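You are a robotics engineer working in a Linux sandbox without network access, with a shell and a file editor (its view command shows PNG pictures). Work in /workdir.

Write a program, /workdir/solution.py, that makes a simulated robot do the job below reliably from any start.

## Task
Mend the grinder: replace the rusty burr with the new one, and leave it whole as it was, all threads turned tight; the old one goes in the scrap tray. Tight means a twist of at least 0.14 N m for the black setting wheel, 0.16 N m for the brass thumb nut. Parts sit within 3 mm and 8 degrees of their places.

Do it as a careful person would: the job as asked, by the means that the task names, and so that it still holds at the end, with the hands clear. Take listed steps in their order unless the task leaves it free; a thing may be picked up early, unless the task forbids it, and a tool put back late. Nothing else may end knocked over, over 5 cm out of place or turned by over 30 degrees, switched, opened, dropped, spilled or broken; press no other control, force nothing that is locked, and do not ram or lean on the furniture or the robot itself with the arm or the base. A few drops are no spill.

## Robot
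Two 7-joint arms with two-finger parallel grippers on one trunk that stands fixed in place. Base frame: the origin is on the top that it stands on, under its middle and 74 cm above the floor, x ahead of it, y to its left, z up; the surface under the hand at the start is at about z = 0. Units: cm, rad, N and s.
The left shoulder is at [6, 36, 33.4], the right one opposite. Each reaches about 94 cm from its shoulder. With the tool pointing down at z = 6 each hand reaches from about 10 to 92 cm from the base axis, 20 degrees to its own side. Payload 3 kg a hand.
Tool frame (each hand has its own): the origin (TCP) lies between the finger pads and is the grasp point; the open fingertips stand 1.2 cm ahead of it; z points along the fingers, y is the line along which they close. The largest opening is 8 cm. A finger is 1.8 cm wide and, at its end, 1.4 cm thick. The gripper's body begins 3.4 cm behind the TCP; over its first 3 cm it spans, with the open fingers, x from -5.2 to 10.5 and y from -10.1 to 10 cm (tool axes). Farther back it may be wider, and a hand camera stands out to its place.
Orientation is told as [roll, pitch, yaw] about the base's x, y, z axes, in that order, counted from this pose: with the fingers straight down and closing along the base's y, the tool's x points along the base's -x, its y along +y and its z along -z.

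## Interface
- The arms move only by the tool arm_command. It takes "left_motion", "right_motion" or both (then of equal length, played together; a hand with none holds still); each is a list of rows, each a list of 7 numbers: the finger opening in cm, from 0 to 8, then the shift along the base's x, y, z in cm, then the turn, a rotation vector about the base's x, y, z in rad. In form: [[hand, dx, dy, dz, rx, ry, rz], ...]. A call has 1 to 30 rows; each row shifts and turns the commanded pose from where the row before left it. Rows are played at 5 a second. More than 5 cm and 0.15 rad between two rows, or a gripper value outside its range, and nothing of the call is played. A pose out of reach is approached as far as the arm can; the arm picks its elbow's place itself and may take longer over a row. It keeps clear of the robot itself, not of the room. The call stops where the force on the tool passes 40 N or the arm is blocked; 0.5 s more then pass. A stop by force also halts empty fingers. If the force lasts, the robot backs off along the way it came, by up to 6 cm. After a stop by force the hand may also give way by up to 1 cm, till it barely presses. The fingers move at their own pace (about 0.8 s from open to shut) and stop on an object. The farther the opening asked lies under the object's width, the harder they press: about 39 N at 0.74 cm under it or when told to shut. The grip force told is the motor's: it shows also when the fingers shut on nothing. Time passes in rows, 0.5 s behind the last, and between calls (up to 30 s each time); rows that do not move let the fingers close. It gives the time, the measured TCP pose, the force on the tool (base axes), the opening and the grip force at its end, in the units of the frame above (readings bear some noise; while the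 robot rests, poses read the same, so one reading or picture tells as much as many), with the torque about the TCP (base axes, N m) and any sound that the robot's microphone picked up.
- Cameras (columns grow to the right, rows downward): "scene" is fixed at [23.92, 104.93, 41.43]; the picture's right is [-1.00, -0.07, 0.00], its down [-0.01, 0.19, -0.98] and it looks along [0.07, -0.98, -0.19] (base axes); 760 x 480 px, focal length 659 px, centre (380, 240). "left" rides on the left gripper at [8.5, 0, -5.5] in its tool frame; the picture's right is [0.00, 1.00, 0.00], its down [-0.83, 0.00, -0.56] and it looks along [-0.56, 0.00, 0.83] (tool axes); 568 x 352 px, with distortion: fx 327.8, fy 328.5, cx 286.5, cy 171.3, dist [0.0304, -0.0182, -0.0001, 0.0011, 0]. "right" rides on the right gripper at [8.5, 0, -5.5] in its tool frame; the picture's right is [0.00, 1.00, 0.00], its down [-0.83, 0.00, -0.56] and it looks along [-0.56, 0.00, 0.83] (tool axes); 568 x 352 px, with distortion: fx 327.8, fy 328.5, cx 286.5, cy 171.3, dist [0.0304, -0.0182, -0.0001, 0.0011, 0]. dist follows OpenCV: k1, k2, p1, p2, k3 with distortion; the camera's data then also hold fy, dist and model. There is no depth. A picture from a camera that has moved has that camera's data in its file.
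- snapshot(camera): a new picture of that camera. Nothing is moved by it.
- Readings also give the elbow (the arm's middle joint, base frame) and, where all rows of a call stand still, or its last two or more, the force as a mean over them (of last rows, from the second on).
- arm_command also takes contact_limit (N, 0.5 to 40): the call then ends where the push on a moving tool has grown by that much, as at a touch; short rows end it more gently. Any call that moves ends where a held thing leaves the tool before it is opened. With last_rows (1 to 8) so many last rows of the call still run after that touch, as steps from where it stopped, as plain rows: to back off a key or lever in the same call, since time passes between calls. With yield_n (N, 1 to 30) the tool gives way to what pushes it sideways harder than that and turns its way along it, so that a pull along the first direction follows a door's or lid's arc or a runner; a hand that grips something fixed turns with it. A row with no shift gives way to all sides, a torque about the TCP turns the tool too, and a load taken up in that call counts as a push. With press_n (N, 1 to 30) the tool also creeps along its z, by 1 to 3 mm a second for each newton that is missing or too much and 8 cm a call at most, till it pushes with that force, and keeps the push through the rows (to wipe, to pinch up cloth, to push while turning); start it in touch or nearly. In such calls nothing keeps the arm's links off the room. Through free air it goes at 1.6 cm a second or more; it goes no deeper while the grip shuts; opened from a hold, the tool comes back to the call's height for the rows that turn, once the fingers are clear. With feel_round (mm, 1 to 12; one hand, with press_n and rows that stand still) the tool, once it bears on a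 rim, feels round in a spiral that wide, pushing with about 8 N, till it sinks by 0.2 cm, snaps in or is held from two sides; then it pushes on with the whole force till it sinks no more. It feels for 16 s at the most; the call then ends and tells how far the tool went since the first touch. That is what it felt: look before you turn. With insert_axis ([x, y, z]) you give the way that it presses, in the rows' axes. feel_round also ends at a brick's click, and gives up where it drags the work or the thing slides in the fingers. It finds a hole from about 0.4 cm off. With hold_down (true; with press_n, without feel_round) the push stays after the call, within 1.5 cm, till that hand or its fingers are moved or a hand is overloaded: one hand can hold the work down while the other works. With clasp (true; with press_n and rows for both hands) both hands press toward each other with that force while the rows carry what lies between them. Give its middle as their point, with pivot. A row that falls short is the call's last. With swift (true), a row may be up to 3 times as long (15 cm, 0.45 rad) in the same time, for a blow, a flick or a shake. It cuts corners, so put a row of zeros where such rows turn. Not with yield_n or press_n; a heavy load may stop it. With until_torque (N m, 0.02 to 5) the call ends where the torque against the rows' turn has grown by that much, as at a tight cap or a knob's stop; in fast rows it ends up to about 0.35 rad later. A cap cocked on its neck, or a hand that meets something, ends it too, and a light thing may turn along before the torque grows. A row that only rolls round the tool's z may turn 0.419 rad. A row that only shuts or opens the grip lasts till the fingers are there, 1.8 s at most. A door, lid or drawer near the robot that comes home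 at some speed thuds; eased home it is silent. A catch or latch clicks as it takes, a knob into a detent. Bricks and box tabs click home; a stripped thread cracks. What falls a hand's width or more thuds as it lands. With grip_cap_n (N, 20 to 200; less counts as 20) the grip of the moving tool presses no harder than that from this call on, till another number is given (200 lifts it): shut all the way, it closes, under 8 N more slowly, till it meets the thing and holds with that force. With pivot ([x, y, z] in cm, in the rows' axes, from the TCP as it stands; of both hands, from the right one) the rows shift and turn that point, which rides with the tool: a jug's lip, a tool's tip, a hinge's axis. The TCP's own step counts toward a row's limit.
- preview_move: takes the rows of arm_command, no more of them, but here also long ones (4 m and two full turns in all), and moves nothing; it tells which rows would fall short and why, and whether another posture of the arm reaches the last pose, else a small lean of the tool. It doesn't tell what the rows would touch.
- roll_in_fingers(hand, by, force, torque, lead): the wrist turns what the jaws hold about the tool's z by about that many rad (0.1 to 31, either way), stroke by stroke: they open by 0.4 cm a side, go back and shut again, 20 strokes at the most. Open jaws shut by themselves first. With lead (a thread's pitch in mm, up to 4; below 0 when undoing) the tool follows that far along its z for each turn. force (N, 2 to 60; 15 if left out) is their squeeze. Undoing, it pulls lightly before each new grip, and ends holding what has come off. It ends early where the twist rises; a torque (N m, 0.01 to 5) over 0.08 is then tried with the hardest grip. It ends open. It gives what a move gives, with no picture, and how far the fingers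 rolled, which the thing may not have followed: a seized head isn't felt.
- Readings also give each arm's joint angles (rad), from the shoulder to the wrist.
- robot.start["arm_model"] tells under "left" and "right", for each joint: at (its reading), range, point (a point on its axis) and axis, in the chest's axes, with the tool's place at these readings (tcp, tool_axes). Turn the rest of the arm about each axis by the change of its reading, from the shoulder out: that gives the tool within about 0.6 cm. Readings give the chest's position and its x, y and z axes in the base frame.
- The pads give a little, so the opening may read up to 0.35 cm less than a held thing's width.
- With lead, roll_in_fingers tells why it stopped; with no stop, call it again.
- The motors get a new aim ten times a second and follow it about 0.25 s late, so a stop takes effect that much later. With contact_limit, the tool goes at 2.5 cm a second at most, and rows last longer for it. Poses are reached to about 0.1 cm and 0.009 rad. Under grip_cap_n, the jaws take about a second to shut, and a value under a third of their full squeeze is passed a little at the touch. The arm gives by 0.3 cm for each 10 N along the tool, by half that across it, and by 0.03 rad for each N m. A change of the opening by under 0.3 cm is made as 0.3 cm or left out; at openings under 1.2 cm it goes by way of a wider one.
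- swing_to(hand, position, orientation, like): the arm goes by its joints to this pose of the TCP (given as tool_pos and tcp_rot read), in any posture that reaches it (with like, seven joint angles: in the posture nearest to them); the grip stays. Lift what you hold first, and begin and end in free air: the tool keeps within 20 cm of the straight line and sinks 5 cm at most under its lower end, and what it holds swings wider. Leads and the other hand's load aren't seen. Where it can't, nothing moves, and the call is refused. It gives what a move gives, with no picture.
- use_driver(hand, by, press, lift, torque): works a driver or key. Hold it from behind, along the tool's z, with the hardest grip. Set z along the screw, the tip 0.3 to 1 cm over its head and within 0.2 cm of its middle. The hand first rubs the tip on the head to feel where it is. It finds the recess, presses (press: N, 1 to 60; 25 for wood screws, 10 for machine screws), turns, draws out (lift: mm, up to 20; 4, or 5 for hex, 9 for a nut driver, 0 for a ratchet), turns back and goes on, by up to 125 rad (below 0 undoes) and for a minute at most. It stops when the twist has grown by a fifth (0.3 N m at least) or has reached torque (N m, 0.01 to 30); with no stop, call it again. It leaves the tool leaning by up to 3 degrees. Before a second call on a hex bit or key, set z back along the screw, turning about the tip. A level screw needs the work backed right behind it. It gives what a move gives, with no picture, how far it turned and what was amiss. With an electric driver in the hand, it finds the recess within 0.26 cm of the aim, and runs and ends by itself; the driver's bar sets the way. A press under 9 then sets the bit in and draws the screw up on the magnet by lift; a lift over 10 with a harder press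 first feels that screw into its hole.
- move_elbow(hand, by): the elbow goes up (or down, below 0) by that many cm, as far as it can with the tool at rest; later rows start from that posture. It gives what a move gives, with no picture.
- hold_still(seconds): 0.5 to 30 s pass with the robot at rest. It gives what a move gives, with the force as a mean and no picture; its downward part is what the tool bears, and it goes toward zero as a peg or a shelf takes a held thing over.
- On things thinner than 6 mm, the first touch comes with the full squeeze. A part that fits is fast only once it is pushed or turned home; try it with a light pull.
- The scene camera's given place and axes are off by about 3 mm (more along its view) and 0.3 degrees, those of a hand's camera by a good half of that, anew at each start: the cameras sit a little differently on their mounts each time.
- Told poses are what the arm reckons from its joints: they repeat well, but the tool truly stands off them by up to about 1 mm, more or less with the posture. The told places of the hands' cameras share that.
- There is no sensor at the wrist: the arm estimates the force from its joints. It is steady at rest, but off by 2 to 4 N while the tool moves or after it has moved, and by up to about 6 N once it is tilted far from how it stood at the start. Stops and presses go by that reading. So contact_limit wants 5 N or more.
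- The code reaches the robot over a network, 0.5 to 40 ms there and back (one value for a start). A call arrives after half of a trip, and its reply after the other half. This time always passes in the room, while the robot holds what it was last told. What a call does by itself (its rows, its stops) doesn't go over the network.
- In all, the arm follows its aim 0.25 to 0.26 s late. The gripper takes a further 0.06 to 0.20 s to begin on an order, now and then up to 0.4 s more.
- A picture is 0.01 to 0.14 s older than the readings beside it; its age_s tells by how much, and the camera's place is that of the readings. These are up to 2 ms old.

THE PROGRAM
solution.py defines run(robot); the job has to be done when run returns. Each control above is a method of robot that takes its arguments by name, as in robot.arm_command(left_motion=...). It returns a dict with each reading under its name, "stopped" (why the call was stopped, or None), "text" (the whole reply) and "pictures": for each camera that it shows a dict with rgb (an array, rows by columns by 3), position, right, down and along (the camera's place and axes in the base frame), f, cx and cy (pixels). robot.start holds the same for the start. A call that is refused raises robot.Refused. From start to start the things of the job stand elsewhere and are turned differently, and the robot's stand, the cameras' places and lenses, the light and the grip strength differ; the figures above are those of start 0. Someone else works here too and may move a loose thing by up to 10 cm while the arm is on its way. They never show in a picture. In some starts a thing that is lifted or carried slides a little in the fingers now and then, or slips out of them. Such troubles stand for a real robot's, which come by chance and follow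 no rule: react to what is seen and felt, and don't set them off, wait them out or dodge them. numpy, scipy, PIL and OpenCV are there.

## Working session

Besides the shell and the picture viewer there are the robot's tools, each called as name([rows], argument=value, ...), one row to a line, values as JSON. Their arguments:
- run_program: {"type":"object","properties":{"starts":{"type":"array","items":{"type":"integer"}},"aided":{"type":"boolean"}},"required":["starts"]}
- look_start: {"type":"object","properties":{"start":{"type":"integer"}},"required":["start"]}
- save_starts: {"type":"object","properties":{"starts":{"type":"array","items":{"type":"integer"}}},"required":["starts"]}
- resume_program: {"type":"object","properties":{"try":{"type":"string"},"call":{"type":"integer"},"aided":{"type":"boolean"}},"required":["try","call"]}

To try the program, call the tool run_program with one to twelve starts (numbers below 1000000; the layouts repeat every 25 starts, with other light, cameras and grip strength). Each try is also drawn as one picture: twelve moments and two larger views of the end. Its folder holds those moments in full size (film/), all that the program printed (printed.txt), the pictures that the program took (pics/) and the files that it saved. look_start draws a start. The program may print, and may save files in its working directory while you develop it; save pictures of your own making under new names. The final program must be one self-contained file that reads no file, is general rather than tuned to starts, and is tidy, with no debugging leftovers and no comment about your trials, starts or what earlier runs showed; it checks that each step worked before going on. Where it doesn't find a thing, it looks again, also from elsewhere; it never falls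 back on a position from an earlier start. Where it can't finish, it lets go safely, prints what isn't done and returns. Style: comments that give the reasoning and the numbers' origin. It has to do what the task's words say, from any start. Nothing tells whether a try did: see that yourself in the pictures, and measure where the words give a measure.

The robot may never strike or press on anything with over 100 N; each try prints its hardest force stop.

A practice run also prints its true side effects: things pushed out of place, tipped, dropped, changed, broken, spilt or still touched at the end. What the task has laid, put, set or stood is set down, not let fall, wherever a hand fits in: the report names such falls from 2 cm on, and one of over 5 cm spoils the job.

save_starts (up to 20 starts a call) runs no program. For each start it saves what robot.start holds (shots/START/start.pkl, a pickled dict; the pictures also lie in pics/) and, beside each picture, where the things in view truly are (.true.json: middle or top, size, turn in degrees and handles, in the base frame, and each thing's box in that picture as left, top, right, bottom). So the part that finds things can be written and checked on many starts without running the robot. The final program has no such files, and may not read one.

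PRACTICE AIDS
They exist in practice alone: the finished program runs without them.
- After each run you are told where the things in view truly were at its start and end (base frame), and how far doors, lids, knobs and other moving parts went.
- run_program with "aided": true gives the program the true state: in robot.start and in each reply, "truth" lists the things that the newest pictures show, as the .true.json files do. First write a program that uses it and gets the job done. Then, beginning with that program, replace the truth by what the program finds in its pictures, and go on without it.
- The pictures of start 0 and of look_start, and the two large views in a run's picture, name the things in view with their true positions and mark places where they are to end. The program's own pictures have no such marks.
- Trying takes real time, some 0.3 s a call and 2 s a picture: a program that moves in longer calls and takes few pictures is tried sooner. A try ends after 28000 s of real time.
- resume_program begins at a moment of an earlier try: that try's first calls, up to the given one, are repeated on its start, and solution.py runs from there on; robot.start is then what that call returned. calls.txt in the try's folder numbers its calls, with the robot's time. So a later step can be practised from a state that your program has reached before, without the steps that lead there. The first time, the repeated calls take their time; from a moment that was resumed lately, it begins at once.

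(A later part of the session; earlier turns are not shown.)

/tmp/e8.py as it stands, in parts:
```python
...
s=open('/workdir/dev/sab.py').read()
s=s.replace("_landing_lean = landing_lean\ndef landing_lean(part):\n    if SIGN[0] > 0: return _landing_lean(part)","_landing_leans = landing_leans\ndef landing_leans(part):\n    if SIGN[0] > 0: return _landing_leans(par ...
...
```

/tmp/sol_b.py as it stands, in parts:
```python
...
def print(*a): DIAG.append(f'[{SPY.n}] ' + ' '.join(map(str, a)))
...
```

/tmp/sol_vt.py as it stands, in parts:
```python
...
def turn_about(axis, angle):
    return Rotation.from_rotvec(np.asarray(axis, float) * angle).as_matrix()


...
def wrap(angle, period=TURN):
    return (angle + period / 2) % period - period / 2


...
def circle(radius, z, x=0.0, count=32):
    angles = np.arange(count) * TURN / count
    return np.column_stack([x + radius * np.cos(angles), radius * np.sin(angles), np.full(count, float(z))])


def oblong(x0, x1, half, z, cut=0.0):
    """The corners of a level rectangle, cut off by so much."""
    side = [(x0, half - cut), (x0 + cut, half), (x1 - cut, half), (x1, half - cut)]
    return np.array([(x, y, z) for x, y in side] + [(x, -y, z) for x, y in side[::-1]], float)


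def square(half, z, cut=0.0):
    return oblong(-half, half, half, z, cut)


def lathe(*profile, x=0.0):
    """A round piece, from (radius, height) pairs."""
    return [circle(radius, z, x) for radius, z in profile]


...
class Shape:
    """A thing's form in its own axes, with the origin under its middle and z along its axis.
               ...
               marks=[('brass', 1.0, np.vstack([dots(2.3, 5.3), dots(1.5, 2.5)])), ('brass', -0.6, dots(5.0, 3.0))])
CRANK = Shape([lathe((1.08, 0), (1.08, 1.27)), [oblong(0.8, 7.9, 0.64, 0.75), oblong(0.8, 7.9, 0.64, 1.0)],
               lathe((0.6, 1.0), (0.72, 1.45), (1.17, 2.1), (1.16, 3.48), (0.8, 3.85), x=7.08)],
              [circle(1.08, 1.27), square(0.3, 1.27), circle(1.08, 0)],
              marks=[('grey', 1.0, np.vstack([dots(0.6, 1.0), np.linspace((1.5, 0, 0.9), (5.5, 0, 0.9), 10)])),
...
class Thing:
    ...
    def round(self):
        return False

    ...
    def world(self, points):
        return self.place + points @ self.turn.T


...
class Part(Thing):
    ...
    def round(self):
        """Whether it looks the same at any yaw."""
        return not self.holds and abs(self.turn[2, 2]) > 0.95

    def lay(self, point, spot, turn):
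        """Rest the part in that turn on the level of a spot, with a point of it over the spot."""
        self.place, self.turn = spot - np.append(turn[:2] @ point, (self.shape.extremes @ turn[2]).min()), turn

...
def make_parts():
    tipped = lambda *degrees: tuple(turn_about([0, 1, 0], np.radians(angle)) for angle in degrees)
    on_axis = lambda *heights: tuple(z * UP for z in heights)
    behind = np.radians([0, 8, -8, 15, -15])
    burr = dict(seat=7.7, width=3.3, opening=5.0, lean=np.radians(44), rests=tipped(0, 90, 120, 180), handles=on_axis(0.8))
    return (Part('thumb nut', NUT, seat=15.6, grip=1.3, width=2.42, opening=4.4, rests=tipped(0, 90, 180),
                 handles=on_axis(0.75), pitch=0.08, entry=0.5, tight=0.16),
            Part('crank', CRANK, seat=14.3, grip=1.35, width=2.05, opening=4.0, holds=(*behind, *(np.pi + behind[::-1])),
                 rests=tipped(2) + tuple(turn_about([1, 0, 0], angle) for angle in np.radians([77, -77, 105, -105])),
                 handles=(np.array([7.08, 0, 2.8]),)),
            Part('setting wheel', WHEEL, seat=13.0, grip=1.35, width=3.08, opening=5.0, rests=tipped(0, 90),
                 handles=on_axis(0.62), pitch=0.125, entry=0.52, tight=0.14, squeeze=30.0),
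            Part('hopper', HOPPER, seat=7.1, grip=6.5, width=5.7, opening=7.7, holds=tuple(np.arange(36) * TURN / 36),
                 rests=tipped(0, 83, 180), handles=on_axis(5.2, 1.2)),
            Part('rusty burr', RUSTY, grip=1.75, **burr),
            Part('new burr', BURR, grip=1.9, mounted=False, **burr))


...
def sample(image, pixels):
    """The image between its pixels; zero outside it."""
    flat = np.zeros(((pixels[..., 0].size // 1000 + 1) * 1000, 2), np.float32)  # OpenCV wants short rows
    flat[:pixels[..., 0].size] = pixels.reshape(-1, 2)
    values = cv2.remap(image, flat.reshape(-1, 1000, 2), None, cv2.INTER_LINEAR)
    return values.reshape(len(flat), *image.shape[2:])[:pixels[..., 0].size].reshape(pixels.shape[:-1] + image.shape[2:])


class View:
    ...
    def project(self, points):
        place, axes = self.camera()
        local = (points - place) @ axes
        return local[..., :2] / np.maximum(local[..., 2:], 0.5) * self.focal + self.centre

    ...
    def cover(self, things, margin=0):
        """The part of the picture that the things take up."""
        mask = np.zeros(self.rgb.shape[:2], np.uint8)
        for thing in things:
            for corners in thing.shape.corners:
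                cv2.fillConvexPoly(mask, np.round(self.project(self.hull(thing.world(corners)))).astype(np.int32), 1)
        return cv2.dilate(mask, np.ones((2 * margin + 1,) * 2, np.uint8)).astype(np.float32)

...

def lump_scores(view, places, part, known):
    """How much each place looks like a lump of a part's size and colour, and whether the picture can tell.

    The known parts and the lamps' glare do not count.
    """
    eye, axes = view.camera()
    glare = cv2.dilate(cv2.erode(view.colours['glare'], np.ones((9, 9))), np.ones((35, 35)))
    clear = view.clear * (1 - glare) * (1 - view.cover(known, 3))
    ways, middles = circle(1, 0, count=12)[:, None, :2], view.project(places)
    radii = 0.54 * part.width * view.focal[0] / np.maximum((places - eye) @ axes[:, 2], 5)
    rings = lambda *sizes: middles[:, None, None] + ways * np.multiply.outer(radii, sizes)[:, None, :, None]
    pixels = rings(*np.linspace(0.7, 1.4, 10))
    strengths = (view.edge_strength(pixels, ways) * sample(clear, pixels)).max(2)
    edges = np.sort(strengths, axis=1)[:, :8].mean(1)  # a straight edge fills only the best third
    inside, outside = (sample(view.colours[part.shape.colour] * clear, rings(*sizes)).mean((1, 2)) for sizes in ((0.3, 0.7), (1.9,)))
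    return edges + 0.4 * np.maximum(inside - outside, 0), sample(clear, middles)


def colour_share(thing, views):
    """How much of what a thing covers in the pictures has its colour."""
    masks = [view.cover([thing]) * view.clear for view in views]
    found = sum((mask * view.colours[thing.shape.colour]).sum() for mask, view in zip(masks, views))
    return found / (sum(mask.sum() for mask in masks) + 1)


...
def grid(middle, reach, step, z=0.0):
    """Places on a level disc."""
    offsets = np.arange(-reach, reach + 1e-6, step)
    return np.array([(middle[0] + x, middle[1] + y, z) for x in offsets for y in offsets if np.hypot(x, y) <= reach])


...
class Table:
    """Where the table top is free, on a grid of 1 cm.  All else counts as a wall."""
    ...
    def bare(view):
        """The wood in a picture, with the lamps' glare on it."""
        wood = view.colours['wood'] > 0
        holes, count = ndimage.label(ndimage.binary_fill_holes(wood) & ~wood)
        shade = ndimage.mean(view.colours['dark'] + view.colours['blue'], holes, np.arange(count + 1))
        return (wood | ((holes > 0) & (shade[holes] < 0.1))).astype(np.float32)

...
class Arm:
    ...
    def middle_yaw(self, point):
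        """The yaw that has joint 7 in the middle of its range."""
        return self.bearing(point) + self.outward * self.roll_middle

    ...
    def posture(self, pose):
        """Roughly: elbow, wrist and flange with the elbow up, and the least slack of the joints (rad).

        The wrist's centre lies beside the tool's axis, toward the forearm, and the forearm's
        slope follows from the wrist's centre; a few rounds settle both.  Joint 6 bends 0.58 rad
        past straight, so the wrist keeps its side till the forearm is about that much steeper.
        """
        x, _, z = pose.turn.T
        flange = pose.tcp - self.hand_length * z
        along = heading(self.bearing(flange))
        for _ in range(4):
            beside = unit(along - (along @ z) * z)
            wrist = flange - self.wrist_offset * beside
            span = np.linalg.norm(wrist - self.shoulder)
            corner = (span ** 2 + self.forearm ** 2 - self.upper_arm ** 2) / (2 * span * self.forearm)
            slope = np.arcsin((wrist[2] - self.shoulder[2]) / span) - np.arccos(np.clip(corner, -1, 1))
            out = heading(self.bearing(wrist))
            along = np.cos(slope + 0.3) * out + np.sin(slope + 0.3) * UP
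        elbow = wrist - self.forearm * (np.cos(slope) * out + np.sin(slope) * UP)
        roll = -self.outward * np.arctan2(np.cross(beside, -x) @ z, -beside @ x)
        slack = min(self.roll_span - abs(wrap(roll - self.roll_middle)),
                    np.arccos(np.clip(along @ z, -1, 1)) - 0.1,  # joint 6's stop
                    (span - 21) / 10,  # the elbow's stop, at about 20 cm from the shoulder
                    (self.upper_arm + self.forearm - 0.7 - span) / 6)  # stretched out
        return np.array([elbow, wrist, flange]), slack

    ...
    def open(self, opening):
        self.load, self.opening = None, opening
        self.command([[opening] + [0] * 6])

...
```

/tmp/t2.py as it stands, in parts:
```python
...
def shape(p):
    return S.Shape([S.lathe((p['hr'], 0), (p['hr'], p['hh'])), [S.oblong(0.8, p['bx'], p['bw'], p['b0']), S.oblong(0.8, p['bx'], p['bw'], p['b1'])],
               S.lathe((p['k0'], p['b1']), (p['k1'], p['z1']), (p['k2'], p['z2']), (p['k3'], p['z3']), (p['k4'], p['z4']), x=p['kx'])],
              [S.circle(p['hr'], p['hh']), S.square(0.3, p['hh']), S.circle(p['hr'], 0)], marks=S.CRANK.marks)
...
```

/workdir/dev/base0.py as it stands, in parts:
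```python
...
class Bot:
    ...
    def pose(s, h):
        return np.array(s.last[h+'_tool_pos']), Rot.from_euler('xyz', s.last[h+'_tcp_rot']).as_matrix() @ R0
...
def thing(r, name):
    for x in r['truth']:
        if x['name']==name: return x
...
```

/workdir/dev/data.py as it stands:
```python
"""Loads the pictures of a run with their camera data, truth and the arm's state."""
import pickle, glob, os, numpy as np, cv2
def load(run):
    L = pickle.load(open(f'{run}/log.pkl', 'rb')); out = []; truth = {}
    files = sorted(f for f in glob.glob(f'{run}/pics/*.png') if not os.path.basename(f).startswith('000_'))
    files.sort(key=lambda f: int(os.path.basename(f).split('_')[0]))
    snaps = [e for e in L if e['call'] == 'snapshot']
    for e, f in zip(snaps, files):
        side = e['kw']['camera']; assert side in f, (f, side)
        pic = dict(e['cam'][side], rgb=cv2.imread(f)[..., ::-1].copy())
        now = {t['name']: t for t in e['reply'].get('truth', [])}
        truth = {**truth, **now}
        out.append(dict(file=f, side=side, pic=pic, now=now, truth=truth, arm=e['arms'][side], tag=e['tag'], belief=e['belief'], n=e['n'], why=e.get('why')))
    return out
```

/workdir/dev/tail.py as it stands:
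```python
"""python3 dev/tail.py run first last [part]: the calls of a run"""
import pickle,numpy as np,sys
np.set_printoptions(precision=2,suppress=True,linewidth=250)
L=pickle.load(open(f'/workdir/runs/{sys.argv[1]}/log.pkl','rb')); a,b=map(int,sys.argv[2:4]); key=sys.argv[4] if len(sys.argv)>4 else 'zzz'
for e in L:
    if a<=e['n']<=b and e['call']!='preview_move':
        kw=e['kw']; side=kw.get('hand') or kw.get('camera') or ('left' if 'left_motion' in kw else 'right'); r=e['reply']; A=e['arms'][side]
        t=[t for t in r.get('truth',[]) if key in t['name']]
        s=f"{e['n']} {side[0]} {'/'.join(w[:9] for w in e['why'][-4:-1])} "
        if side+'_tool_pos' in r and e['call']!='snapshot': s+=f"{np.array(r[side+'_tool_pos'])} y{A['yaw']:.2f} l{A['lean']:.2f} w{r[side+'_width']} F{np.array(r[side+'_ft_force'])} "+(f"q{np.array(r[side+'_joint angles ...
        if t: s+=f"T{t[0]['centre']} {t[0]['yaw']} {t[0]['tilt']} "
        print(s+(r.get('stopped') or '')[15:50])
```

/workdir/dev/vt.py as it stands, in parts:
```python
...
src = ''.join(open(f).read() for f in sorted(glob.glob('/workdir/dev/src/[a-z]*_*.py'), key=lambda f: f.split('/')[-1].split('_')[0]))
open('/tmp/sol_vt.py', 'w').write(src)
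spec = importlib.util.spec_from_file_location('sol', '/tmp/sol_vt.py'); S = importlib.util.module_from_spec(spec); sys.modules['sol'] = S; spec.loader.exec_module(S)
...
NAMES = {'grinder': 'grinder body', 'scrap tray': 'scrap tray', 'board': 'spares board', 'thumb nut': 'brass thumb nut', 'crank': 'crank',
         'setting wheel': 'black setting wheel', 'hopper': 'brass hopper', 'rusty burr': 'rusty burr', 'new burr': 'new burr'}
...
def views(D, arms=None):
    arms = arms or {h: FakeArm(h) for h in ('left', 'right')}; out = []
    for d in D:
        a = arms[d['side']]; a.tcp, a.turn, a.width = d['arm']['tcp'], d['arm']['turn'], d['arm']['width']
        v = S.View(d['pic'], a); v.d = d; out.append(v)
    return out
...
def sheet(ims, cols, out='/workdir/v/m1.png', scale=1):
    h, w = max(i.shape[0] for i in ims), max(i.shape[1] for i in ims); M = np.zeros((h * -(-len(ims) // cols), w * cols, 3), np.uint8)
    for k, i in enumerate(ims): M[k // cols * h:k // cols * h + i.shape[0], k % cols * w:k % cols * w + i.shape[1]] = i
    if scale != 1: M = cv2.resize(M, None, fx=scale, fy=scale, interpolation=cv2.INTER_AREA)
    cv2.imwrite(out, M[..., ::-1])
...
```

```bash
cd /workdir; tail -n +50 runs/028_start44/diag.txt | cut -c1-170; python3 dev/tail.py 028_start44 356 460 "new burr" q | cut -c1-210 | head -70
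```

```text
[325] Trying again: something is in the way of the thumb nut.
   call 334 toss the thumb nut the right forearm leant on something, up to 45 N 
   stop 334 toss the thumb nut stopped in row 5 (right hand): the arm was blocked (forearm on something outside); the com
   call 335 toss the thumb nut the right forearm leant on something, up to 44 N 
   stop 335 toss the thumb nut stopped in row 5 (right hand): the arm was blocked (forearm on something outside); the com
   call 336 toss the thumb nut the right forearm leant on something, up to 12 N 
   call 337 toss the thumb nut the right forearm leant on something, up to 5 N 
[337] Trying again: the thumb nut needs a fresh look.
   recognise 356 thumb nut q 0.81 views 2 at [26.1  2.2  1. ] tilt 0 yaw -11; true [26.1, 2.4, 0.9] 0 153.0
[356] STANDS thumb nut true tilt 0
[356] toss the thumb nut ok t=532 call 356 r
[357] flip: the right arm finds no way there
   preview 375 flip the new burr (row 3: the arm would meet the other arm; short by 1.0 cm and 0.052 ra
   preview 376 flip the new burr (row 6: the arm would meet the other arm; short by 0.0 cm and 0.105 ra
   preview 377 flip the new burr (row 6: the arm would meet the other arm; short by 1.3 cm and 0.017 ra
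   preview 378 flip the new burr (row 4: the arm would meet the other arm; short by 0.8 cm and 0.052 ra
   preview 379 flip the new burr (row 8: the arm would meet the other arm; short by 2.9 cm and 0.035 ra
   preview 380 flip the new burr (row 5: the arm would meet the other arm; short by 0.4 cm and 0.017 ra
   preview 381 flip the new burr (row 9: the arm would meet the other arm; short by 0.5 cm and 0.0 rad;
   preview 382 flip the new burr (row 8: the arm would meet the other arm; short by 0.6 cm and 0.0 rad;
   preview 383 flip the new burr (row 3: the arm would meet the other arm; short by 1.0 cm and 0.052 ra
   preview 384 flip the new burr (row 4: the arm would meet the other arm; short by 1.5 cm and 0.087 ra
   preview 385 flip the new burr (row 4: the arm would meet the other arm; short by 1.3 cm and 0.07 rad
   recognise 401 new burr q 0.49 views 2 at [16.7 24.6  8.6] tilt 90 yaw 90; true [38.3, 40.1, 1.9] 0 -75.0
   recognise 415 new burr q 0.51 views 2 at [25.  17.   8.5] tilt 120 yaw 2; true [38.3, 40.1, 1.9] 0 -75.0
   recognise 424 new burr q 0.52 views 2 at [23.9 24.4  8.4] tilt 120 yaw 2; true [38.3, 40.1, 1.9] 0 -75.0
   preview 436 flip the new burr (row 16: joint 1, 2 at its end (1 is at the shoulder); short by 2.0 cm
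   preview 437 flip the new burr (row 16: joint 1, 2 at its end (1 is at the shoulder); short by 2.0 cm
   preview 438 flip the new burr (row 16: joint 1, 2 at its end (1 is at the shoulder); short by 2.0 cm
   preview 439 flip the new burr (row 20: joint 1, 2 at its end (1 is at the shoulder); short by 2.0 cm
   preview 440 flip the new burr (row 20: joint 1, 2 at its end (1 is at the shoulder); short by 2.0 cm
   preview 441 flip the new burr (row 20: joint 1, 2 at its end (1 is at the shoulder); short by 2.0 cm
   preview 442 flip the new burr (row 18: joint 1, 2 at its end (1 is at the shoulder); short by 1.9 cm
   preview 443 flip the new burr (row 18: joint 1, 2 at its end (1 is at the shoulder); short by 1.9 cm
   preview 444 flip the new burr (row 24: joint 1, 2 at its end (1 is at the shoulder); short by 2.2 cm
   preview 445 flip the new burr (row 25: joint 1, 2 at its end (1 is at the shoulder); short by 2.2 cm
   preview 446 flip the new burr (row 24: joint 1, 2 at its end (1 is at the shoulder); short by 2.2 cm
[450] STOPPED flip the new burr: the right arm cannot swing round
356 r <genexpr>/look_at/<genexpr> T[38.3, 40.1, 1.9] -75.0 0 
357 r flip/reach_for/open [27.32  1.74 10.39] y2.88 l0.00 w5.02 F[ 0.5 -1.9  0.3] q[-1.44 -0.17  2.54  2.62  0.24  0.4  -2.  ] e[  9. -23.  63.] T[38.3, 40.1, 1.9] -75.0 0 
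358 r recover/withdraw/open [27.32  1.74 10.38] y2.88 l0.00 w6.0 F[ 0.7 -1.9  0.4] q[-1.44 -0.17  2.54  2.62  0.25  0.4  -2.  ] e[  9. -23.  63.] T[38.3, 40.1, 1.9] -75.0 0 
359 r withdraw/move/play [27.32  1.74 10.39] y2.88 l0.00 w6.0 F[ 0.6 -1.8  0.5] q[-1.44 -0.17  2.54  2.62  0.25  0.4  -2.  ] e[  9. -23.  63.] T[38.3, 40.1, 1.9] -75.0 0 
361 r <genexpr>/travel/play [27.33  1.74 28.7 ] y2.88 l0.00 w6.0 F[ 0.9 -1.9  0.5] q[-1.36  0.37  2.44  2.5  -0.29  0.95 -1.6 ] e[ 12. -40.  65.] T[38.3, 40.1, 1.9] -75.0 0 
362 r <genexpr>/travel/play [35.28 37.24 28.75] y3.93 l0.59 w6.0 F[-0.8 -1.9  0.9] q[-1.44 -0.66  2.54  1.57  0.16  0.48 -2.74] e[  7. -11.  54.] T[38.3, 40.1, 1.9] -75.0 0 
363 r overviews/look_at/<genexpr> T[38.3, 40.1, 1.9] -75.0 0 
365 r <genexpr>/travel/play [36.06 36.55 28.69] y4.19 l0.59 w6.0 F[-1.9 -1.1 -0.4] q[-1.54 -0.61  2.67  1.62  0.36  0.4  -3.21] e[  9. -12.  55.] T[38.3, 40.1, 1.9] -75.0 0 
366 r overviews/look_at/<genexpr> T[38.3, 40.1, 1.9] -75.0 0 
368 r <genexpr>/travel/play [46.18 36.91 28.7 ] y3.40 l0.89 w6.0 F[-1.5 -0.8 -0.2] q[-1.3  -1.11  2.04  1.32  0.28  0.56 -2.21] e[ 5. -5. 44.] T[38.3, 40.1, 1.9] -75.0 0 
369 r look_at/<genexpr>/travel [46.2  36.84 28.7 ] y3.40 l0.89 w6.0 F[-0.9 -1.5 -0.2] q[-1.6  -0.83  2.56  1.31 -0.53  0.6  -1.79] e[11. -8. 50.] T[38.3, 40.1, 1.9] -75.0 0 
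370 r <genexpr>/travel/play [46.21 36.85 26.31] y3.40 l0.89 w6.0 F[-0.2 -0.4  0.1] q[-1.57 -0.87  2.51  1.32 -0.48  0.56 -1.78] e[11. -8. 49.] T[38.3, 40.1, 1.9] -75.0 0 
371 r overviews/look_at/<genexpr> T[38.3, 40.1, 1.9] -75.0 0 
373 r <genexpr>/travel/play [43.49 45.53 26.33] y3.93 l0.89 w6.0 F[ 0.  -1.2 -0.2] q[-1.76 -1.01  2.73  1.07 -0.2   0.29 -2.45] e[15. -6. 44.] T[38.3, 40.1, 1.9] -75.0 0 
374 r overviews/look_at/<genexpr> T[38.3, 40.1, 1.9] -75.0 0 
387 r <genexpr>/travel/play [24.96  8.03 26.24] y1.67 l0.00 w6.0 F[ 0.8 -1.2  0.4] q[-0.89  0.24  2.07  2.39 -0.28  0.88 -0.29] e[ 14. -34.  65.] T[38.3, 40.1, 1.9] -75.0 0 
388 r <genexpr>/travel/play [21.78  9.3  26.25] y1.74 l0.00 w6.0 F[ 1.3 -1.8  1. ] q[-0.87  0.22  2.12  2.39 -0.25  0.88 -0.32] e[ 13. -33.  65.] T[38.3, 40.1, 1.9] -75.0 0 
389 r <genexpr>/travel/play [28.79 33.86 26.22] y-0.52 l0.89 w6.0 F[-0.2 -1.4  2.3] q[-1.58 -0.82  2.38  1.36  1.42  1.55  1.09] e[12. -9. 51.] T[38.3, 40.1, 1.9] -75.0 0 
390 r look_at/<genexpr>/travel [28.74 33.9  26.27] y-0.52 l0.89 w6.0 F[ 0.4 -1.1  1.9] q[-1.81 -0.71  2.76  1.38  1.18  1.39  1.12] e[ 15. -11.  52.] T[38.3, 40.1, 1.9] -75.0 0 
391 r overviews/look_at/<genexpr> T[38.3, 40.1, 1.9] -75.0 0 
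393 r <genexpr>/travel/play [20.46 22.21 26.22] y-0.79 l0.59 w6.0 F[-0.6 -0.7  1.2] q[-1.11 -0.24  2.3   2.12  1.02  0.87  1.32] e[  6. -22.  63.] T[38.3, 40.1, 1.9] -75.0 0 
394 r <genexpr>/travel/play [20.42 22.24 16.78] y-0.79 l0.59 w6.0 F[-0.8 -1.   1.5] q[-1.21 -0.44  2.4   2.11  1.27  0.86  1.1 ] e[  4. -16.  59.] T[38.3, 40.1, 1.9] -75.0 0 
395 r <genexpr>/look_at/<genexpr> T[38.3, 40.1, 1.9] -75.0 0 
397 r <genexpr>/travel/play [20.33 22.23 20.42] y-0.79 l0.59 w6.0 F[-0.2 -0.7  0.8] q[-1.15 -0.36  2.34  2.12  1.18  0.87  1.18] e[  5. -18.  61.] T[38.3, 40.1, 1.9] -75.0 0 
398 r <genexpr>/travel/play [20.4  22.2  20.44] y2.06 l0.00 w6.0 F[ 0.3 -2.6  0. ] q[-1.16 -0.39  2.45  2.    0.32  0.86 -0.94] e[  4. -18.  60.] T[38.3, 40.1, 1.9] -75.0 0 
399 r <genexpr>/travel/play [18.44 23.7  20.48] y2.09 l0.00 w6.0 F[ 1.  -1.7  0.5] q[-1.14 -0.41  2.46  1.96  0.33  0.87 -0.95] e[  3. -17.  60.] T[38.3, 40.1, 1.9] -75.0 0 
400 r <genexpr>/travel/play [18.36 23.69 17.51] y2.09 l0.00 w6.0 F[ 0.7 -1.4  1.1] q[-1.12 -0.48  2.45  1.97  0.41  0.83 -1.  ] e[  2. -16.  58.] T[38.3, 40.1, 1.9] -75.0 0 
401 r <genexpr>/look_at/<genexpr> T[38.3, 40.1, 1.9] -75.0 0 
403 r <genexpr>/travel/play [18.37 23.67 28.72] y2.09 l0.00 w6.0 F[ 0.1 -1.6 -0.5] q[-1.01 -0.32  2.31  1.89  0.27  1.04 -0.91] e[  3. -20.  62.] T[38.3, 40.1, 1.9] -75.0 0 
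404 r <genexpr>/travel/play [26.33 21.84 28.65] y2.09 l0.29 w6.0 F[ 0.8 -2.3  0.3] q[-1.14 -0.49  2.29  1.68  0.14  1.31 -0.96] e[  3. -16.  59.] T[38.3, 40.1, 1.9] -75.0 0 
405 r overviews/look_at/<genexpr> T[38.3, 40.1, 1.9] -75.0 0 
407 r <genexpr>/travel/play [28.41 17.56 28.56] y0.26 l0.59 w6.0 F[ 0.6 -0.5  1.2] q[-1.33 -0.63  2.13  1.59  0.81  1.78  0.42] e[  8. -13.  56.] T[38.3, 40.1, 1.9] -75.0 0 
408 r look_at/<genexpr>/travel [28.44 17.53 28.55] y0.26 l0.59 w6.0 F[ 1.2 -1.3  0.2] q[-1.8  -0.43  2.77  1.62  0.52  1.61  0.59] e[ 13. -17.  59.] T[38.3, 40.1, 1.9] -75.0 0 
409 r <genexpr>/travel/play [28.44 17.51 16.74] y0.26 l0.59 w6.0 F[ 0.2 -1.2  1.2] q[-1.52 -0.67  2.45  1.7   0.76  1.51  0.38] e[ 10. -11.  54.] T[38.3, 40.1, 1.9] -75.0 0 
410 r look_at/<genexpr>/travel [28.42 17.52 16.77] y0.26 l0.59 w6.0 F[ 0.2 -1.3  0.7] q[-1.81 -0.57  2.81  1.71  0.57  1.41  0.5 ] e[ 14. -14.  56.] T[38.3, 40.1, 1.9] -75.0 0 
411 r <genexpr>/look_at/<genexpr> T[38.3, 40.1, 1.9] -75.0 0 
413 r <genexpr>/travel/play [28.4  17.53 17.46] y0.26 l0.59 w6.0 F[ 0.4 -0.4  1.1] q[-1.8  -0.56  2.8   1.71  0.57  1.42  0.5 ] e[ 14. -14.  56.] T[38.3, 40.1, 1.9] -75.0 0 
414 r <genexpr>/travel/play [23.08 16.18 17.49] y0.26 l0.00 w6.0 F[ 1.3 -2.3  0.2] q[-1.09 -0.33  2.34  2.2   0.35  0.74  0.75] e[  4. -19.  62.] T[38.3, 40.1, 1.9] -75.0 0 
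415 r <genexpr>/look_at/<genexpr> T[38.3, 40.1, 1.9] -75.0 0 
417 r <genexpr>/travel/play [27.85 25.04 17.52] y0.26 l0.59 w6.0 F[ 0.9 -1.9  1.1] q[-1.57 -0.85  2.46  1.36  0.85  1.64  0.5 ] e[11. -8. 49.] T[38.3, 40.1, 1.9] -75.0 0 
418 r <genexpr>/travel/play [27.93 25.07 16.68] y0.26 l0.59 w6.0 F[ 0.7 -1.6  1.9] q[-1.58 -0.86  2.47  1.36  0.86  1.63  0.49] e[11. -8. 49.] T[38.3, 40.1, 1.9] -75.0 0 
419 r <genexpr>/look_at/<genexpr> T[38.3, 40.1, 1.9] -75.0 0 
421 r <genexpr>/travel/play [27.93 25.03 17.54] y0.26 l0.59 w6.0 F[ 0.5 -0.9 -0.2] q[-1.57 -0.85  2.46  1.36  0.85  1.64  0.5 ] e[11. -8. 49.] T[38.3, 40.1, 1.9] -75.0 0 
422 r <genexpr>/travel/play [22.91 22.88 17.51] y0.79 l0.00 w6.0 F[ 2.  -1.   0.2] q[-1.06 -0.57  2.28  1.94  0.56  0.89  0.15] e[  1. -14.  57.] T[38.3, 40.1, 1.9] -75.0 0 
423 r look_at/<genexpr>/travel [22.96 22.92 17.46] y0.79 l0.00 w6.0 F[ 0.9 -1.9 -0.4] q[-1.34 -0.45  2.6   1.96  0.31  0.82  0.3 ] e[  6. -15.  59.] T[38.3, 40.1, 1.9] -75.0 0 
424 r <genexpr>/look_at/<genexpr> T[38.3, 40.1, 1.9] -75.0 0 
426 r <genexpr>/travel/play [22.94 22.9  28.72] y0.79 l0.00 w6.0 F[ 0.8 -2.5 -0.6] q[-1.15 -0.32  2.38  1.87  0.25  1.05  0.34] e[  5. -19.  62.] T[38.3, 40.1, 1.9] -75.0 0 
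427 r <genexpr>/travel/play [41.96 20.05 28.75] y0.00 l0.59 w6.0 F[-0.3 -0.4  0.6] q[-1.85 -0.8   2.44  1.15  0.85  1.84  0.64] e[ 19. -11.  51.] T[38.3, 40.1, 1.9] -75.0 0 
428 r overviews/look_at/<genexpr> T[38.3, 40.1, 1.9] -75.0 0 
430 r swing/travel/play [42.07 20.02 39.06] y0.00 l0.59 w6.0 F[-0.1 -0.6  1.6] q[-1.95 -0.81  2.42  0.85  0.9   2.07  0.78] e[ 21. -13.  51.] T[38.3, 40.1, 1.9] -75.0 0 
431 r swing/travel/play [ 35.06 -28.5   38.96] y0.25 l0.00 w6.0 F[ 0.4 -1.9  1. ] q[-2.    1.09  2.51  2.61 -0.55  1.54  0.59] e[  0. -61.  54.] T[38.3, 40.1, 1.9] -75.0 0 
432 r rest/swing/travel [ 35.06 -28.5   38.96] y0.25 l0.00 w6.0 F[ 0.1 -2.7  1. ] q[-2.5   0.88  2.84  2.64 -0.24  1.37  0.25] e[ -8. -50.  59.] T[38.3, 40.1, 1.9] -75.0 0 
433 r swing/travel/play [ 35.09 -28.52  48.  ] y0.25 l0.00 w6.0 F[ 0.2 -1.5 -0.7] q[-2.18  0.93  2.71  2.38 -0.34  1.64  0.42] e[ -3. -55.  58.] T[38.3, 40.1, 1.9] -75.0 0 
434 r rest/swing/travel [ 35.1  -28.49  47.98] y0.25 l0.00 w6.0 F[ 0.8 -1.8 -0.2] q[-2.43  0.86  2.85  2.39 -0.22  1.59  0.27] e[ -7. -50.  60.] T[38.3, 40.1, 1.9] -75.0 0 
435 r rest/swing/travel [ 35.1  -28.5   47.98] y0.25 l0.00 w6.0 F[ 0.9 -1.9 -0.3] q[-2.42  0.86  2.85  2.39 -0.22  1.59  0.27] e[ -7. -50.  60.] T[38.3, 40.1, 1.9] -75.0 0 
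447 l let_go/withdraw/open [-35.12  79.72  48.08] y2.33 l0.00 w8.02 F[-1.1  0.1 -1.2] q[-2.19  0.13 -0.15  1.52  0.02  1.49 -0.01] e[-2. 45. 64.] T[38.3, 40.1, 1.9] -75.0 0 
448 l withdraw/move/play [-35.12  79.72  48.08] y2.33 l0.00 w8.02 F[-1.1  0.  -1.2] q[-2.19  0.13 -0.15  1.52  0.02  1.49 -0.01] e[-2. 45. 64.] T[38.3, 40.1, 1.9] -75.0 0 
449 r let_go/withdraw/open [ 34.98 -28.57  47.97] y0.25 l0.00 w7.03 F[ 1.  -1.8  0.2] q[-2.42  0.87  2.85  2.4  -0.22  1.59  0.27] e[ -7. -50.  60.] T[38.3, 40.1, 1.9] -75.0 0 
450 r withdraw/move/play [ 34.99 -28.57  47.96] y0.25 l0.00 w7.03 F[ 0.9 -2.   0.4] q[-2.42  0.87  2.85  2.4  -0.22  1.59  0.27] e[ -7. -50.  60.] T[38.3, 40.1, 1.9] -75.0 0 
```

```bash
cd /workdir; python3 - <<'E'
from dev.ed import *
sub(B,"""CRANK = Shape([lathe((1.08, 0), (1.08, 1.27)), [oblong(0.8, 7.9, 0.64, 0.75), oblong(0.8, 7.9, 0.64, 1.0)],
               lathe((0.6, 1.0), (0.72, 1.45), (1.17, 2.1), (1.16, 3.48), (0.8, 3.85), x=7.08)],
              [circle(1.08, 1.27), square(0.3, 1.27), circle(1.08, 0)],""",
"""CRANK = Shape([lathe((1.08, 0), (1.08, 1.3)), [oblong(0.8, 7.9, 0.64, 0.37), oblong(0.8, 7.9, 0.64, 0.97)],
               lathe((0.6, 0.97), (1.12, 2.25), (1.16, 3.48), (0.85, 3.85), x=7.08)],
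              [circle(1.08, 1.3), square(0.3, 1.3), circle(1.08, 0)],""")
sub(B,"rests=tipped(2) + tuple(turn_about([1, 0, 0], angle) for angle in np.radians([77, -77, 105, -105])),",
      "rests=tipped(2, -161) + tuple(turn_about([1, 0, 0], angle) for angle in np.radians([76, -76, 90, -90])),")
sub(C,"""    masks = [view.cover([thing]) * view.clear for view in views]
""","""    metal = replace(thing, shape=Shape(thing.shape.pieces[:2]))  # only the crank has a third piece: its wooden knob
    masks = [view.cover([metal]) * view.clear for view in views]
""")
sub(D,"""        roll = -self.outward * np.arctan2(np.cross(beside, -x) @ z, -beside @ x)
        slack = min(self.roll_span - abs(wrap(roll - self.roll_middle)),
""","""        # Joint 7 follows the yaw, and makes up for joint 5 where the wrist bends to the side.
        # Short of range for either, the arm would swing its elbow out and down, onto the table.
        roll = self.outward * (pose.yaw - self.middle_yaw(flange))
        aside = wrap(-self.outward * np.arctan2(np.cross(beside, -x) @ z, -beside @ x) - self.roll_middle - roll)
        slack = min(self.roll_span - max(abs(roll), abs(roll + aside)), 2.3 - abs(aside),
""")
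E
cat > /tmp/t3.py <<'E'
import sys; sys.path.insert(0,'/workdir/dev')
from vt import *
c=S.make_parts()[1]; c.lay(np.zeros(3),np.zeros(3),c.rests[1]); W=[c.world(k)[:,2].min() for k in c.shape.corners]; print(W)
run='/workdir/runs/028_start44'; D=load(run); V=views(D)
for v in V: v.mount[:]=v.d['arm']['mount']
new=S.make_parts()[5]; ims=[]
for d,v in zip(D,V):
    if d['n'] in (363,366,371,374):
        spots=S.grid((38.3,40.1),2,.5,.6)+.43*3.3*S.UP
        sc,sh=S.lump_scores(v,spots,new,[]); print(d['n'],sc.max(),sh.mean(),d['belief']['new burr'][0],d['belief']['board'][0]); ims+=[v.rgb.astype(np.uint8)]
sheet(ims,2)
import pickle
for f in sorted(glob.glob('/workdir/runs/02[678]_*/log.pkl')):
    L=pickle.load(open(f,'rb')); print(f.split('/')[-2][1:],[round(max(abs(e['reply'][h+'_joint angles'][2]) for e in L if h+'_joint angles' in e['reply']),1) for h in ('left','right')],end='; ')
E
python3 /tmp/t3.py
```

```text
[np.float64(0.031169158696443544), np.float64(0.9552584190236728), np.float64(0.0)]
363 0.557095656528313 1.0 [38.17 40.04  0.6 ] [38.07 39.97  0.  ]
366 0.47965437114581966 1.0 [38.17 40.04  0.6 ] [38.07 39.97  0.  ]
371 0.24693252505264002 0.2117347 [38.17 40.04  0.6 ] [38.07 39.97  0.  ]
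374 0.06935469178135979 0.040816326 [38.17 40.04  0.6 ] [38.07 39.97  0.  ]
26_start27 [2.8, 0.6]; 26_start31 [1.2, 0.6]; 26_start36 [1.3, 0.6]; 26_start41 [0.8, 0.7]; 27_start50 [0.6, 1.1]; 27_start51 [0.9, 0.6]; 27_start52 [2.8, 0.6]; 27_start53 [0.9, 0.5]; 27_start54 [0.5, 0.6]; 27_start55 [0.5, 2.2]; 27_start57 [0.7, 1.5]; 27_start58 [0.8, 0.6]; 27_start59 [0.9, 0.5]; 27_start60 [0.6, 1.3]; 27_start62 [0.6, 1.2]; 27_start63 [0.8, 1.5]; 28_start32 [0.6, 1.4]; 28_start40 [1.1, 0.6]; 28_start43 [0.8, 0.6]; 28_start44 [0.6, 2.9]; 28_start45 [1.0, 0.6]; 28_start46 [1.0, 0.5]; 28_start49 [1.5, 0.6]; 28_start52 [2.8, 0.6]; 28_start54 [0.8, 0.6]; 28_start55 [0.5, 1.5]; 28_start59 [0.8, 0.5]; 28_start60 [0.6, 1.3]; 
```

View /workdir/v/m1.png

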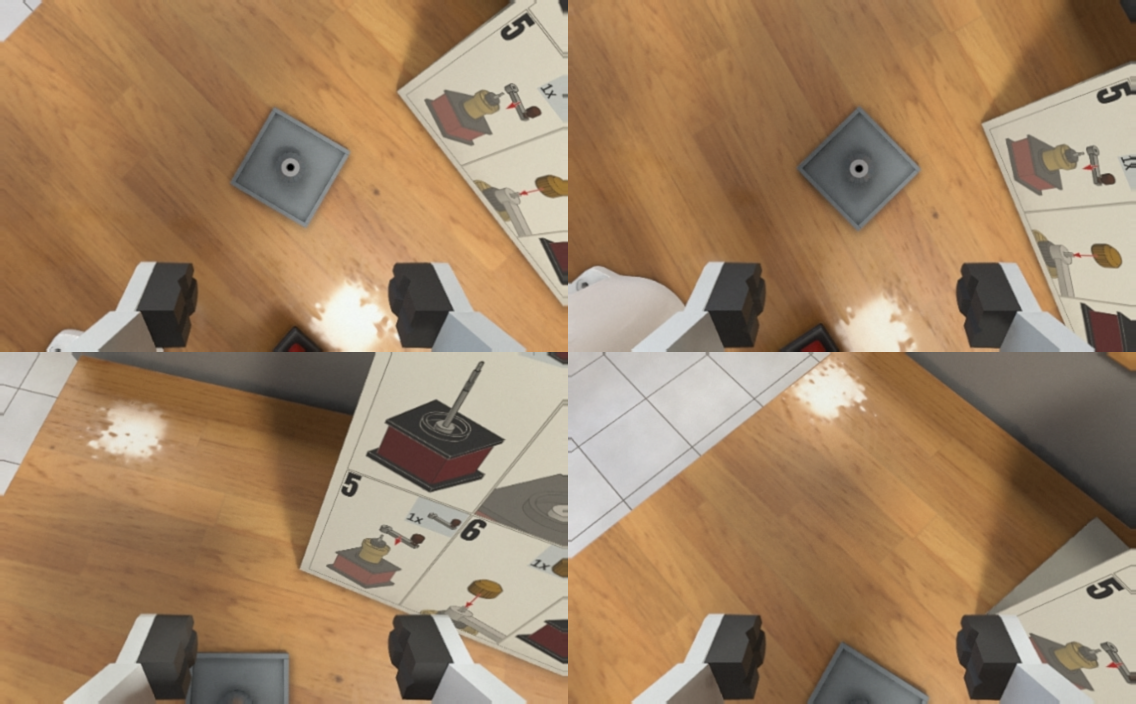

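```bash
cd /workdir; cat > /tmp/t4.py <<'E'
import pickle,numpy as np,glob
np.set_printoptions(precision=1,suppress=True)
for f in sorted(glob.glob('/workdir/runs/02[1-9]_*/log.pkl')):
    try: L=pickle.load(open(f,'rb'))
    except: continue
    last={}; out=[]
    for e in L:
        r=e['reply']
        for t in r.get('truth',[]):
            c=np.array(t['centre']); n=t['name']
            if n in last:
                c0,n0=last[n]; d=np.linalg.norm((c-c0)[:2])
                if d>1.5 and abs(c[2]-c0[2])<0.7 and c[2]<(5 if n!='grinder body' else 20) and not any(a['load'] and a['load'][-4:]==n[-4:] for x in L[max(n0-3,0):e['n']] for a in x.get('arms',{}).values()):
                    out.append(f"{n[-11:]} {d:.0f}cm z{c0[2]}->{c[2]} @{e['n']} {e['tag'][-12:]}")
            last[n]=(c,e['n'])
    if out: print(f.split('/')[-2],out[:4])
E
python3 /tmp/t4.py | cut -c1-220; grep -h "Trying" runs/02[67]_*/diag.txt | sed 's/\[[0-9]*\] //' | sort | uniq -c | sort -rn
```

```text
      2 Trying again: the setting wheel slipped out of the fingers.
      1 Trying again: the thumb nut slipped out of the fingers.
      1 Trying again: the rusty burr slipped out of the fingers.
      1 Trying again: the new burr slipped out of the fingers.
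      1 Trying again: the new burr is not where it was.
      1 Trying again: the hopper slipped out of the fingers.
      1 Trying again: the hopper needs a fresh look.
      1 Trying again: the fingers met something on their way to the rusty burr.
      1 Trying again: the crank slipped out of the fingers.
      1 Trying again: the crank has been tipped up and needs a fresh look.Traceback (most recent call last):
  File "/tmp/t4.py", line 10, in <module>
    c=np.array(t['centre']); n=t['name']
               ~^^^^^^^^^^
KeyError: 'centre'
```

```bash
cd /workdir; sed -i "s/for t in r.get('truth',\[\]):/for t in [t for t in r.get('truth',[]) if 'centre' in t]:/" /tmp/t4.py; python3 /tmp/t4.py | cut -c1-220; grep  "Trying" runs/02[67]_*/diag.txt | cut -c1-120
```

```text
021_start26 ['tting wheel 6cm z0.6->0.6 @312 etting wheel']
026_start27 ['crank 2cm z1.9->1.9 @161 ff the crank', 'crank 3cm z1.9->1.9 @163 ff the crank']
028_start44 ['s thumb nut 5cm z1.3->1.3 @153 he thumb nut', 's thumb nut 2cm z1.3->1.3 @156 he thumb nut']
028_start45 ['tting wheel 6cm z0.6->0.6 @230 etting wheel']
runs/026_start27/diag.txt:[107] Trying again: the crank slipped out of the fingers.
runs/026_start27/diag.txt:[152] Trying again: the crank has been tipped up and needs a fresh look.
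runs/026_start27/diag.txt:[307] Trying again: the new burr slipped out of the fingers.
runs/026_start31/diag.txt:[157] Trying again: the setting wheel slipped out of the fingers.
runs/026_start31/diag.txt:[209] Trying again: the rusty burr slipped out of the fingers.
runs/026_start31/diag.txt:[232] Trying again: the fingers met something on their way to the rusty burr.
runs/026_start36/diag.txt:[280] Trying again: the setting wheel slipped out of the fingers.
runs/027_start53/diag.txt:[262] Trying again: the hopper slipped out of the fingers.
runs/027_start53/diag.txt:[299] Trying again: the hopper needs a fresh look.
runs/027_start53/diag.txt:[475] Trying again: the thumb nut slipped out of the fingers.
runs/027_start57/diag.txt:[228] Trying again: the new burr is not where it was.
```

```bash
cd /workdir; cat dev/t_lump.py; cat > /tmp/t5.py <<'E'
import sys; sys.path.insert(0,'/workdir/dev')
from vt import *
import re
src=open('/tmp/sol_vt.py').read()
fn=src[src.index('def lump_scores'):src.index('def colour_share')]
variants={}
for name,rng in (('0.7',"np.linspace(0.7, 1.4, 10)"),('0.5',"np.linspace(0.5, 1.4, 13)")):
    ns=dict(vars(S)); exec(fn.replace("np.linspace(0.7, 1.4, 10)",rng),ns); variants[name]=ns['lump_scores']
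res={k:[] for k in variants}
for run in sorted(glob.glob('/workdir/runs/02[678]_*')):
    D=[d for d in load(run) if 'overviews' in d['why']][:3]
    if not D: continue
    D=load(run)[:2]+D; V=views(D)
    for d,v in list(zip(D,V))[2:]:
        v.mount[:]=d['arm']['mount']; T={t.name:t for t in S.make_parts()}
        line=f"{run[-11:]} {d['n']}"
        for k,p in T.items():
            t=d['now'].get(NAMES[k])
            if not t or t['centre'][2]>4 or k=='crank': continue
            spots=S.grid(t['centre'],1,.5,0.6*(t['centre'][2]>1.7 and 'burr' in k))+.43*p.width*S.UP
            sc=[f(v,spots,p,[]) for f in variants.values()]
            if sc[0][1].mean()>.9: line+=f" {k[-7:]} "+'/'.join(f'{s.max():.2f}' for s,_ in sc)
        # bare table
        spots=S.grid(d['arm']['tcp'],20,1.0); bare=cv2.erode(S.Table.bare(v),np.ones((41,41))); ok=S.sample(bare,v.project(spots))>.5
        if ok.any(): line+=' bare '+'/'.join(f"{f(v,spots[ok]+1.4*S.UP,T['new burr'],[])[0].max():.2f}" for f in variants.values())
        print(line)
E
python3 /tmp/t5.py
```

```text
import sys; sys.path.insert(0,'/workdir/dev')
from vt import *
import time
ims=[]
def lumps(views,m,r,parts,g,tab):
    f,s=0,.1
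    for v in views:
        a,w=S.lump_scores(v,m,p,parts); w*=~v.hidden(m,[g])&~tab.hides(v.camera()[0],m); f=f+a*w; s=s+w
    return f/s
for run in sorted(glob.glob('/workdir/runs/025_*')+glob.glob('/workdir/runs/021_start26'))[int(sys.argv[1])::2]:
    D=load(run); idx=[i for i,d in enumerate(D) if 'search' in d['why']]
    if not idx: continue
    D,V=calibrated(run); tab=S.Table(V[:4]); T=things(D[3]['truth']); tab.wall_in([t for t in T.values()],[(0,0),(6,36),(6,-36)])
    for grp in np.split(idx,np.flatnonzero(np.diff(idx)>1)+1):
        d=D[grp[-1]]; T=things(d['truth']); g=stacked(T); n=next(k for k in NAMES if k in d['tag'] and k!='grinder'); p=T[n]
        far=[V[i] for i in grp if D[i]['arm']['tcp'][2]>22]; close=[V[i] for i in grp if D[i]['arm']['tcp'][2]<22]
        true=np.array(d['truth'][NAMES[n]]['centre']); near=D[grp[0]]['arm']['tcp']
        if true[2]>8: continue
        far=far or close[:1]
        if n=='thumb nut' and p.true_tilt: far=far+close[:1]
        others=[g]+[t for k,t in T.items() if isinstance(t,S.Part) and k!=n and t.place[2]<1]
        spots=S.grid(near,36,.5); spots=spots[(tab.gap(spots)>.5)&(np.hypot(*spots.T[:2])>5)&(np.hypot(spots[:,0]-6,abs(spots[:,1])-36)>9)]
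        r=.54*p.width; t0=time.time(); sc=lumps(far,spots+.8*r*S.UP,r,[t for k,t in T.items() if isinstance(t,S.Part) and k!=n],g,tab); pk=S.peaks(sc,spots,4,2*r); t1=time.time()
        print(run[-2:],n,'tilt',p.true_tilt,'views',len(far),len(close),['%.2f d%.1f (%d %d)'%(sc[i],S.apart(spots[i],true),*spots[i,:2]) for i in pk],'%.1fs'%(t1-t0))
        for i in pk[:2]:
            for vs in (far,close[:2]) if i==pk[0] else (far,):
                if not vs: continue
                t0=time.time(); q=S.recognise(p,vs,spots[i]+[0,0,.6*(n=='new burr' and true[2]>1.6)],others)
                print('      q %.2f col %.2f tilt %.0f'%(q,S.colour_share(p,vs),np.degrees(p.tilt)),'off %.1f'%S.apart(p.world(p.shape.extremes.mean(0)),true),'%.0fs'%(time.time()-t0))
                if p.true_tilt>10 and i==pk[0]: ims.append(overlay(vs[-1],p,z=3 if vs is far else 1.6,crop=150))
if ims: sheet(ims,4,f'/workdir/v/m{1+int(sys.argv[1])}.png')
026_start27 113 umb nut 1.07/1.07 ew burr 0.68/0.82 bare 0.75/0.77
026_start27 158 umb nut 1.07/1.07 ew burr 0.64/0.79 bare 0.72/0.91
026_start27 180 umb nut 1.06/1.07 ew burr 0.63/0.78 bare 0.73/0.90
026_start31 163 umb nut 1.03/1.03 g wheel 1.06/1.06 bare 0.69/0.88
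026_start31 216 umb nut 1.06/1.05 hopper 1.16/1.16 bare 0.61/0.69
026_start36 286 g wheel 1.05/1.05 bare 0.22/0.25
027_start53 268 g wheel 1.11/1.13 hopper 0.90/0.98 bare 0.44/0.45
027_start53 305 g wheel 1.17/1.17 hopper 1.26/1.26 ty burr 1.22/1.22 bare 0.78/0.84
027_start53 481 umb nut 1.08/1.09 bare 0.54/0.70
027_start57 234 ew burr 0.71/0.88 bare 0.21/0.22
028_start32 137 umb nut 1.04/1.05 bare 0.55/0.64
028_start32 174 umb nut 1.07/1.07 bare 0.58/0.91
028_start32 208 umb nut 1.06/1.08 bare 0.71/0.81
028_start40 122 umb nut 0.90/0.92 ew burr 0.66/0.97 bare 0.45/0.63
028_start40 158 umb nut 1.08/1.08 ew burr 0.62/0.95 bare 0.61/0.67
028_start40 184 umb nut 1.11/1.11 ew burr 0.69/0.93 bare 0.49/0.60
028_start43 214 hopper 0.89/0.90 bare 0.54/0.56
028_start43 254 hopper 0.89/0.90 ew burr 0.58/0.79 bare 0.47/0.46
028_start43 289 hopper 0.90/0.94 ew burr 0.53/0.75 bare 0.45/0.46
028_start44 138 umb nut 1.01/1.01 bare 0.45/0.67
028_start44 162 umb nut 1.04/1.03 bare 0.53/0.70
028_start44 199 bare 0.56/0.81
028_start45 187 umb nut 0.99/1.01 g wheel 1.07/1.07 bare 0.43/0.62
028_start45 215 umb nut 1.10/1.10 g wheel 1.11/1.10 bare 0.44/0.66
028_start45 238 umb nut 1.07/1.08 g wheel 1.03/1.04 bare 0.52/0.69
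028_start46 184 umb nut 1.06/1.06 g wheel 1.03/1.03 bare 0.79/0.95
028_start46 218 umb nut 1.07/1.08 g wheel 0.98/0.99 bare 0.66/0.70
028_start46 251 bare 0.59/0.66
028_start54 113 umb nut 0.98/1.00 bare 0.71/0.72
028_start54 146 umb nut 0.81/0.88 ew burr 0.32/0.43 bare 0.43/0.55
028_start54 182 umb nut 1.00/1.00 ew burr 0.70/0.82 bare 0.63/0.69
```

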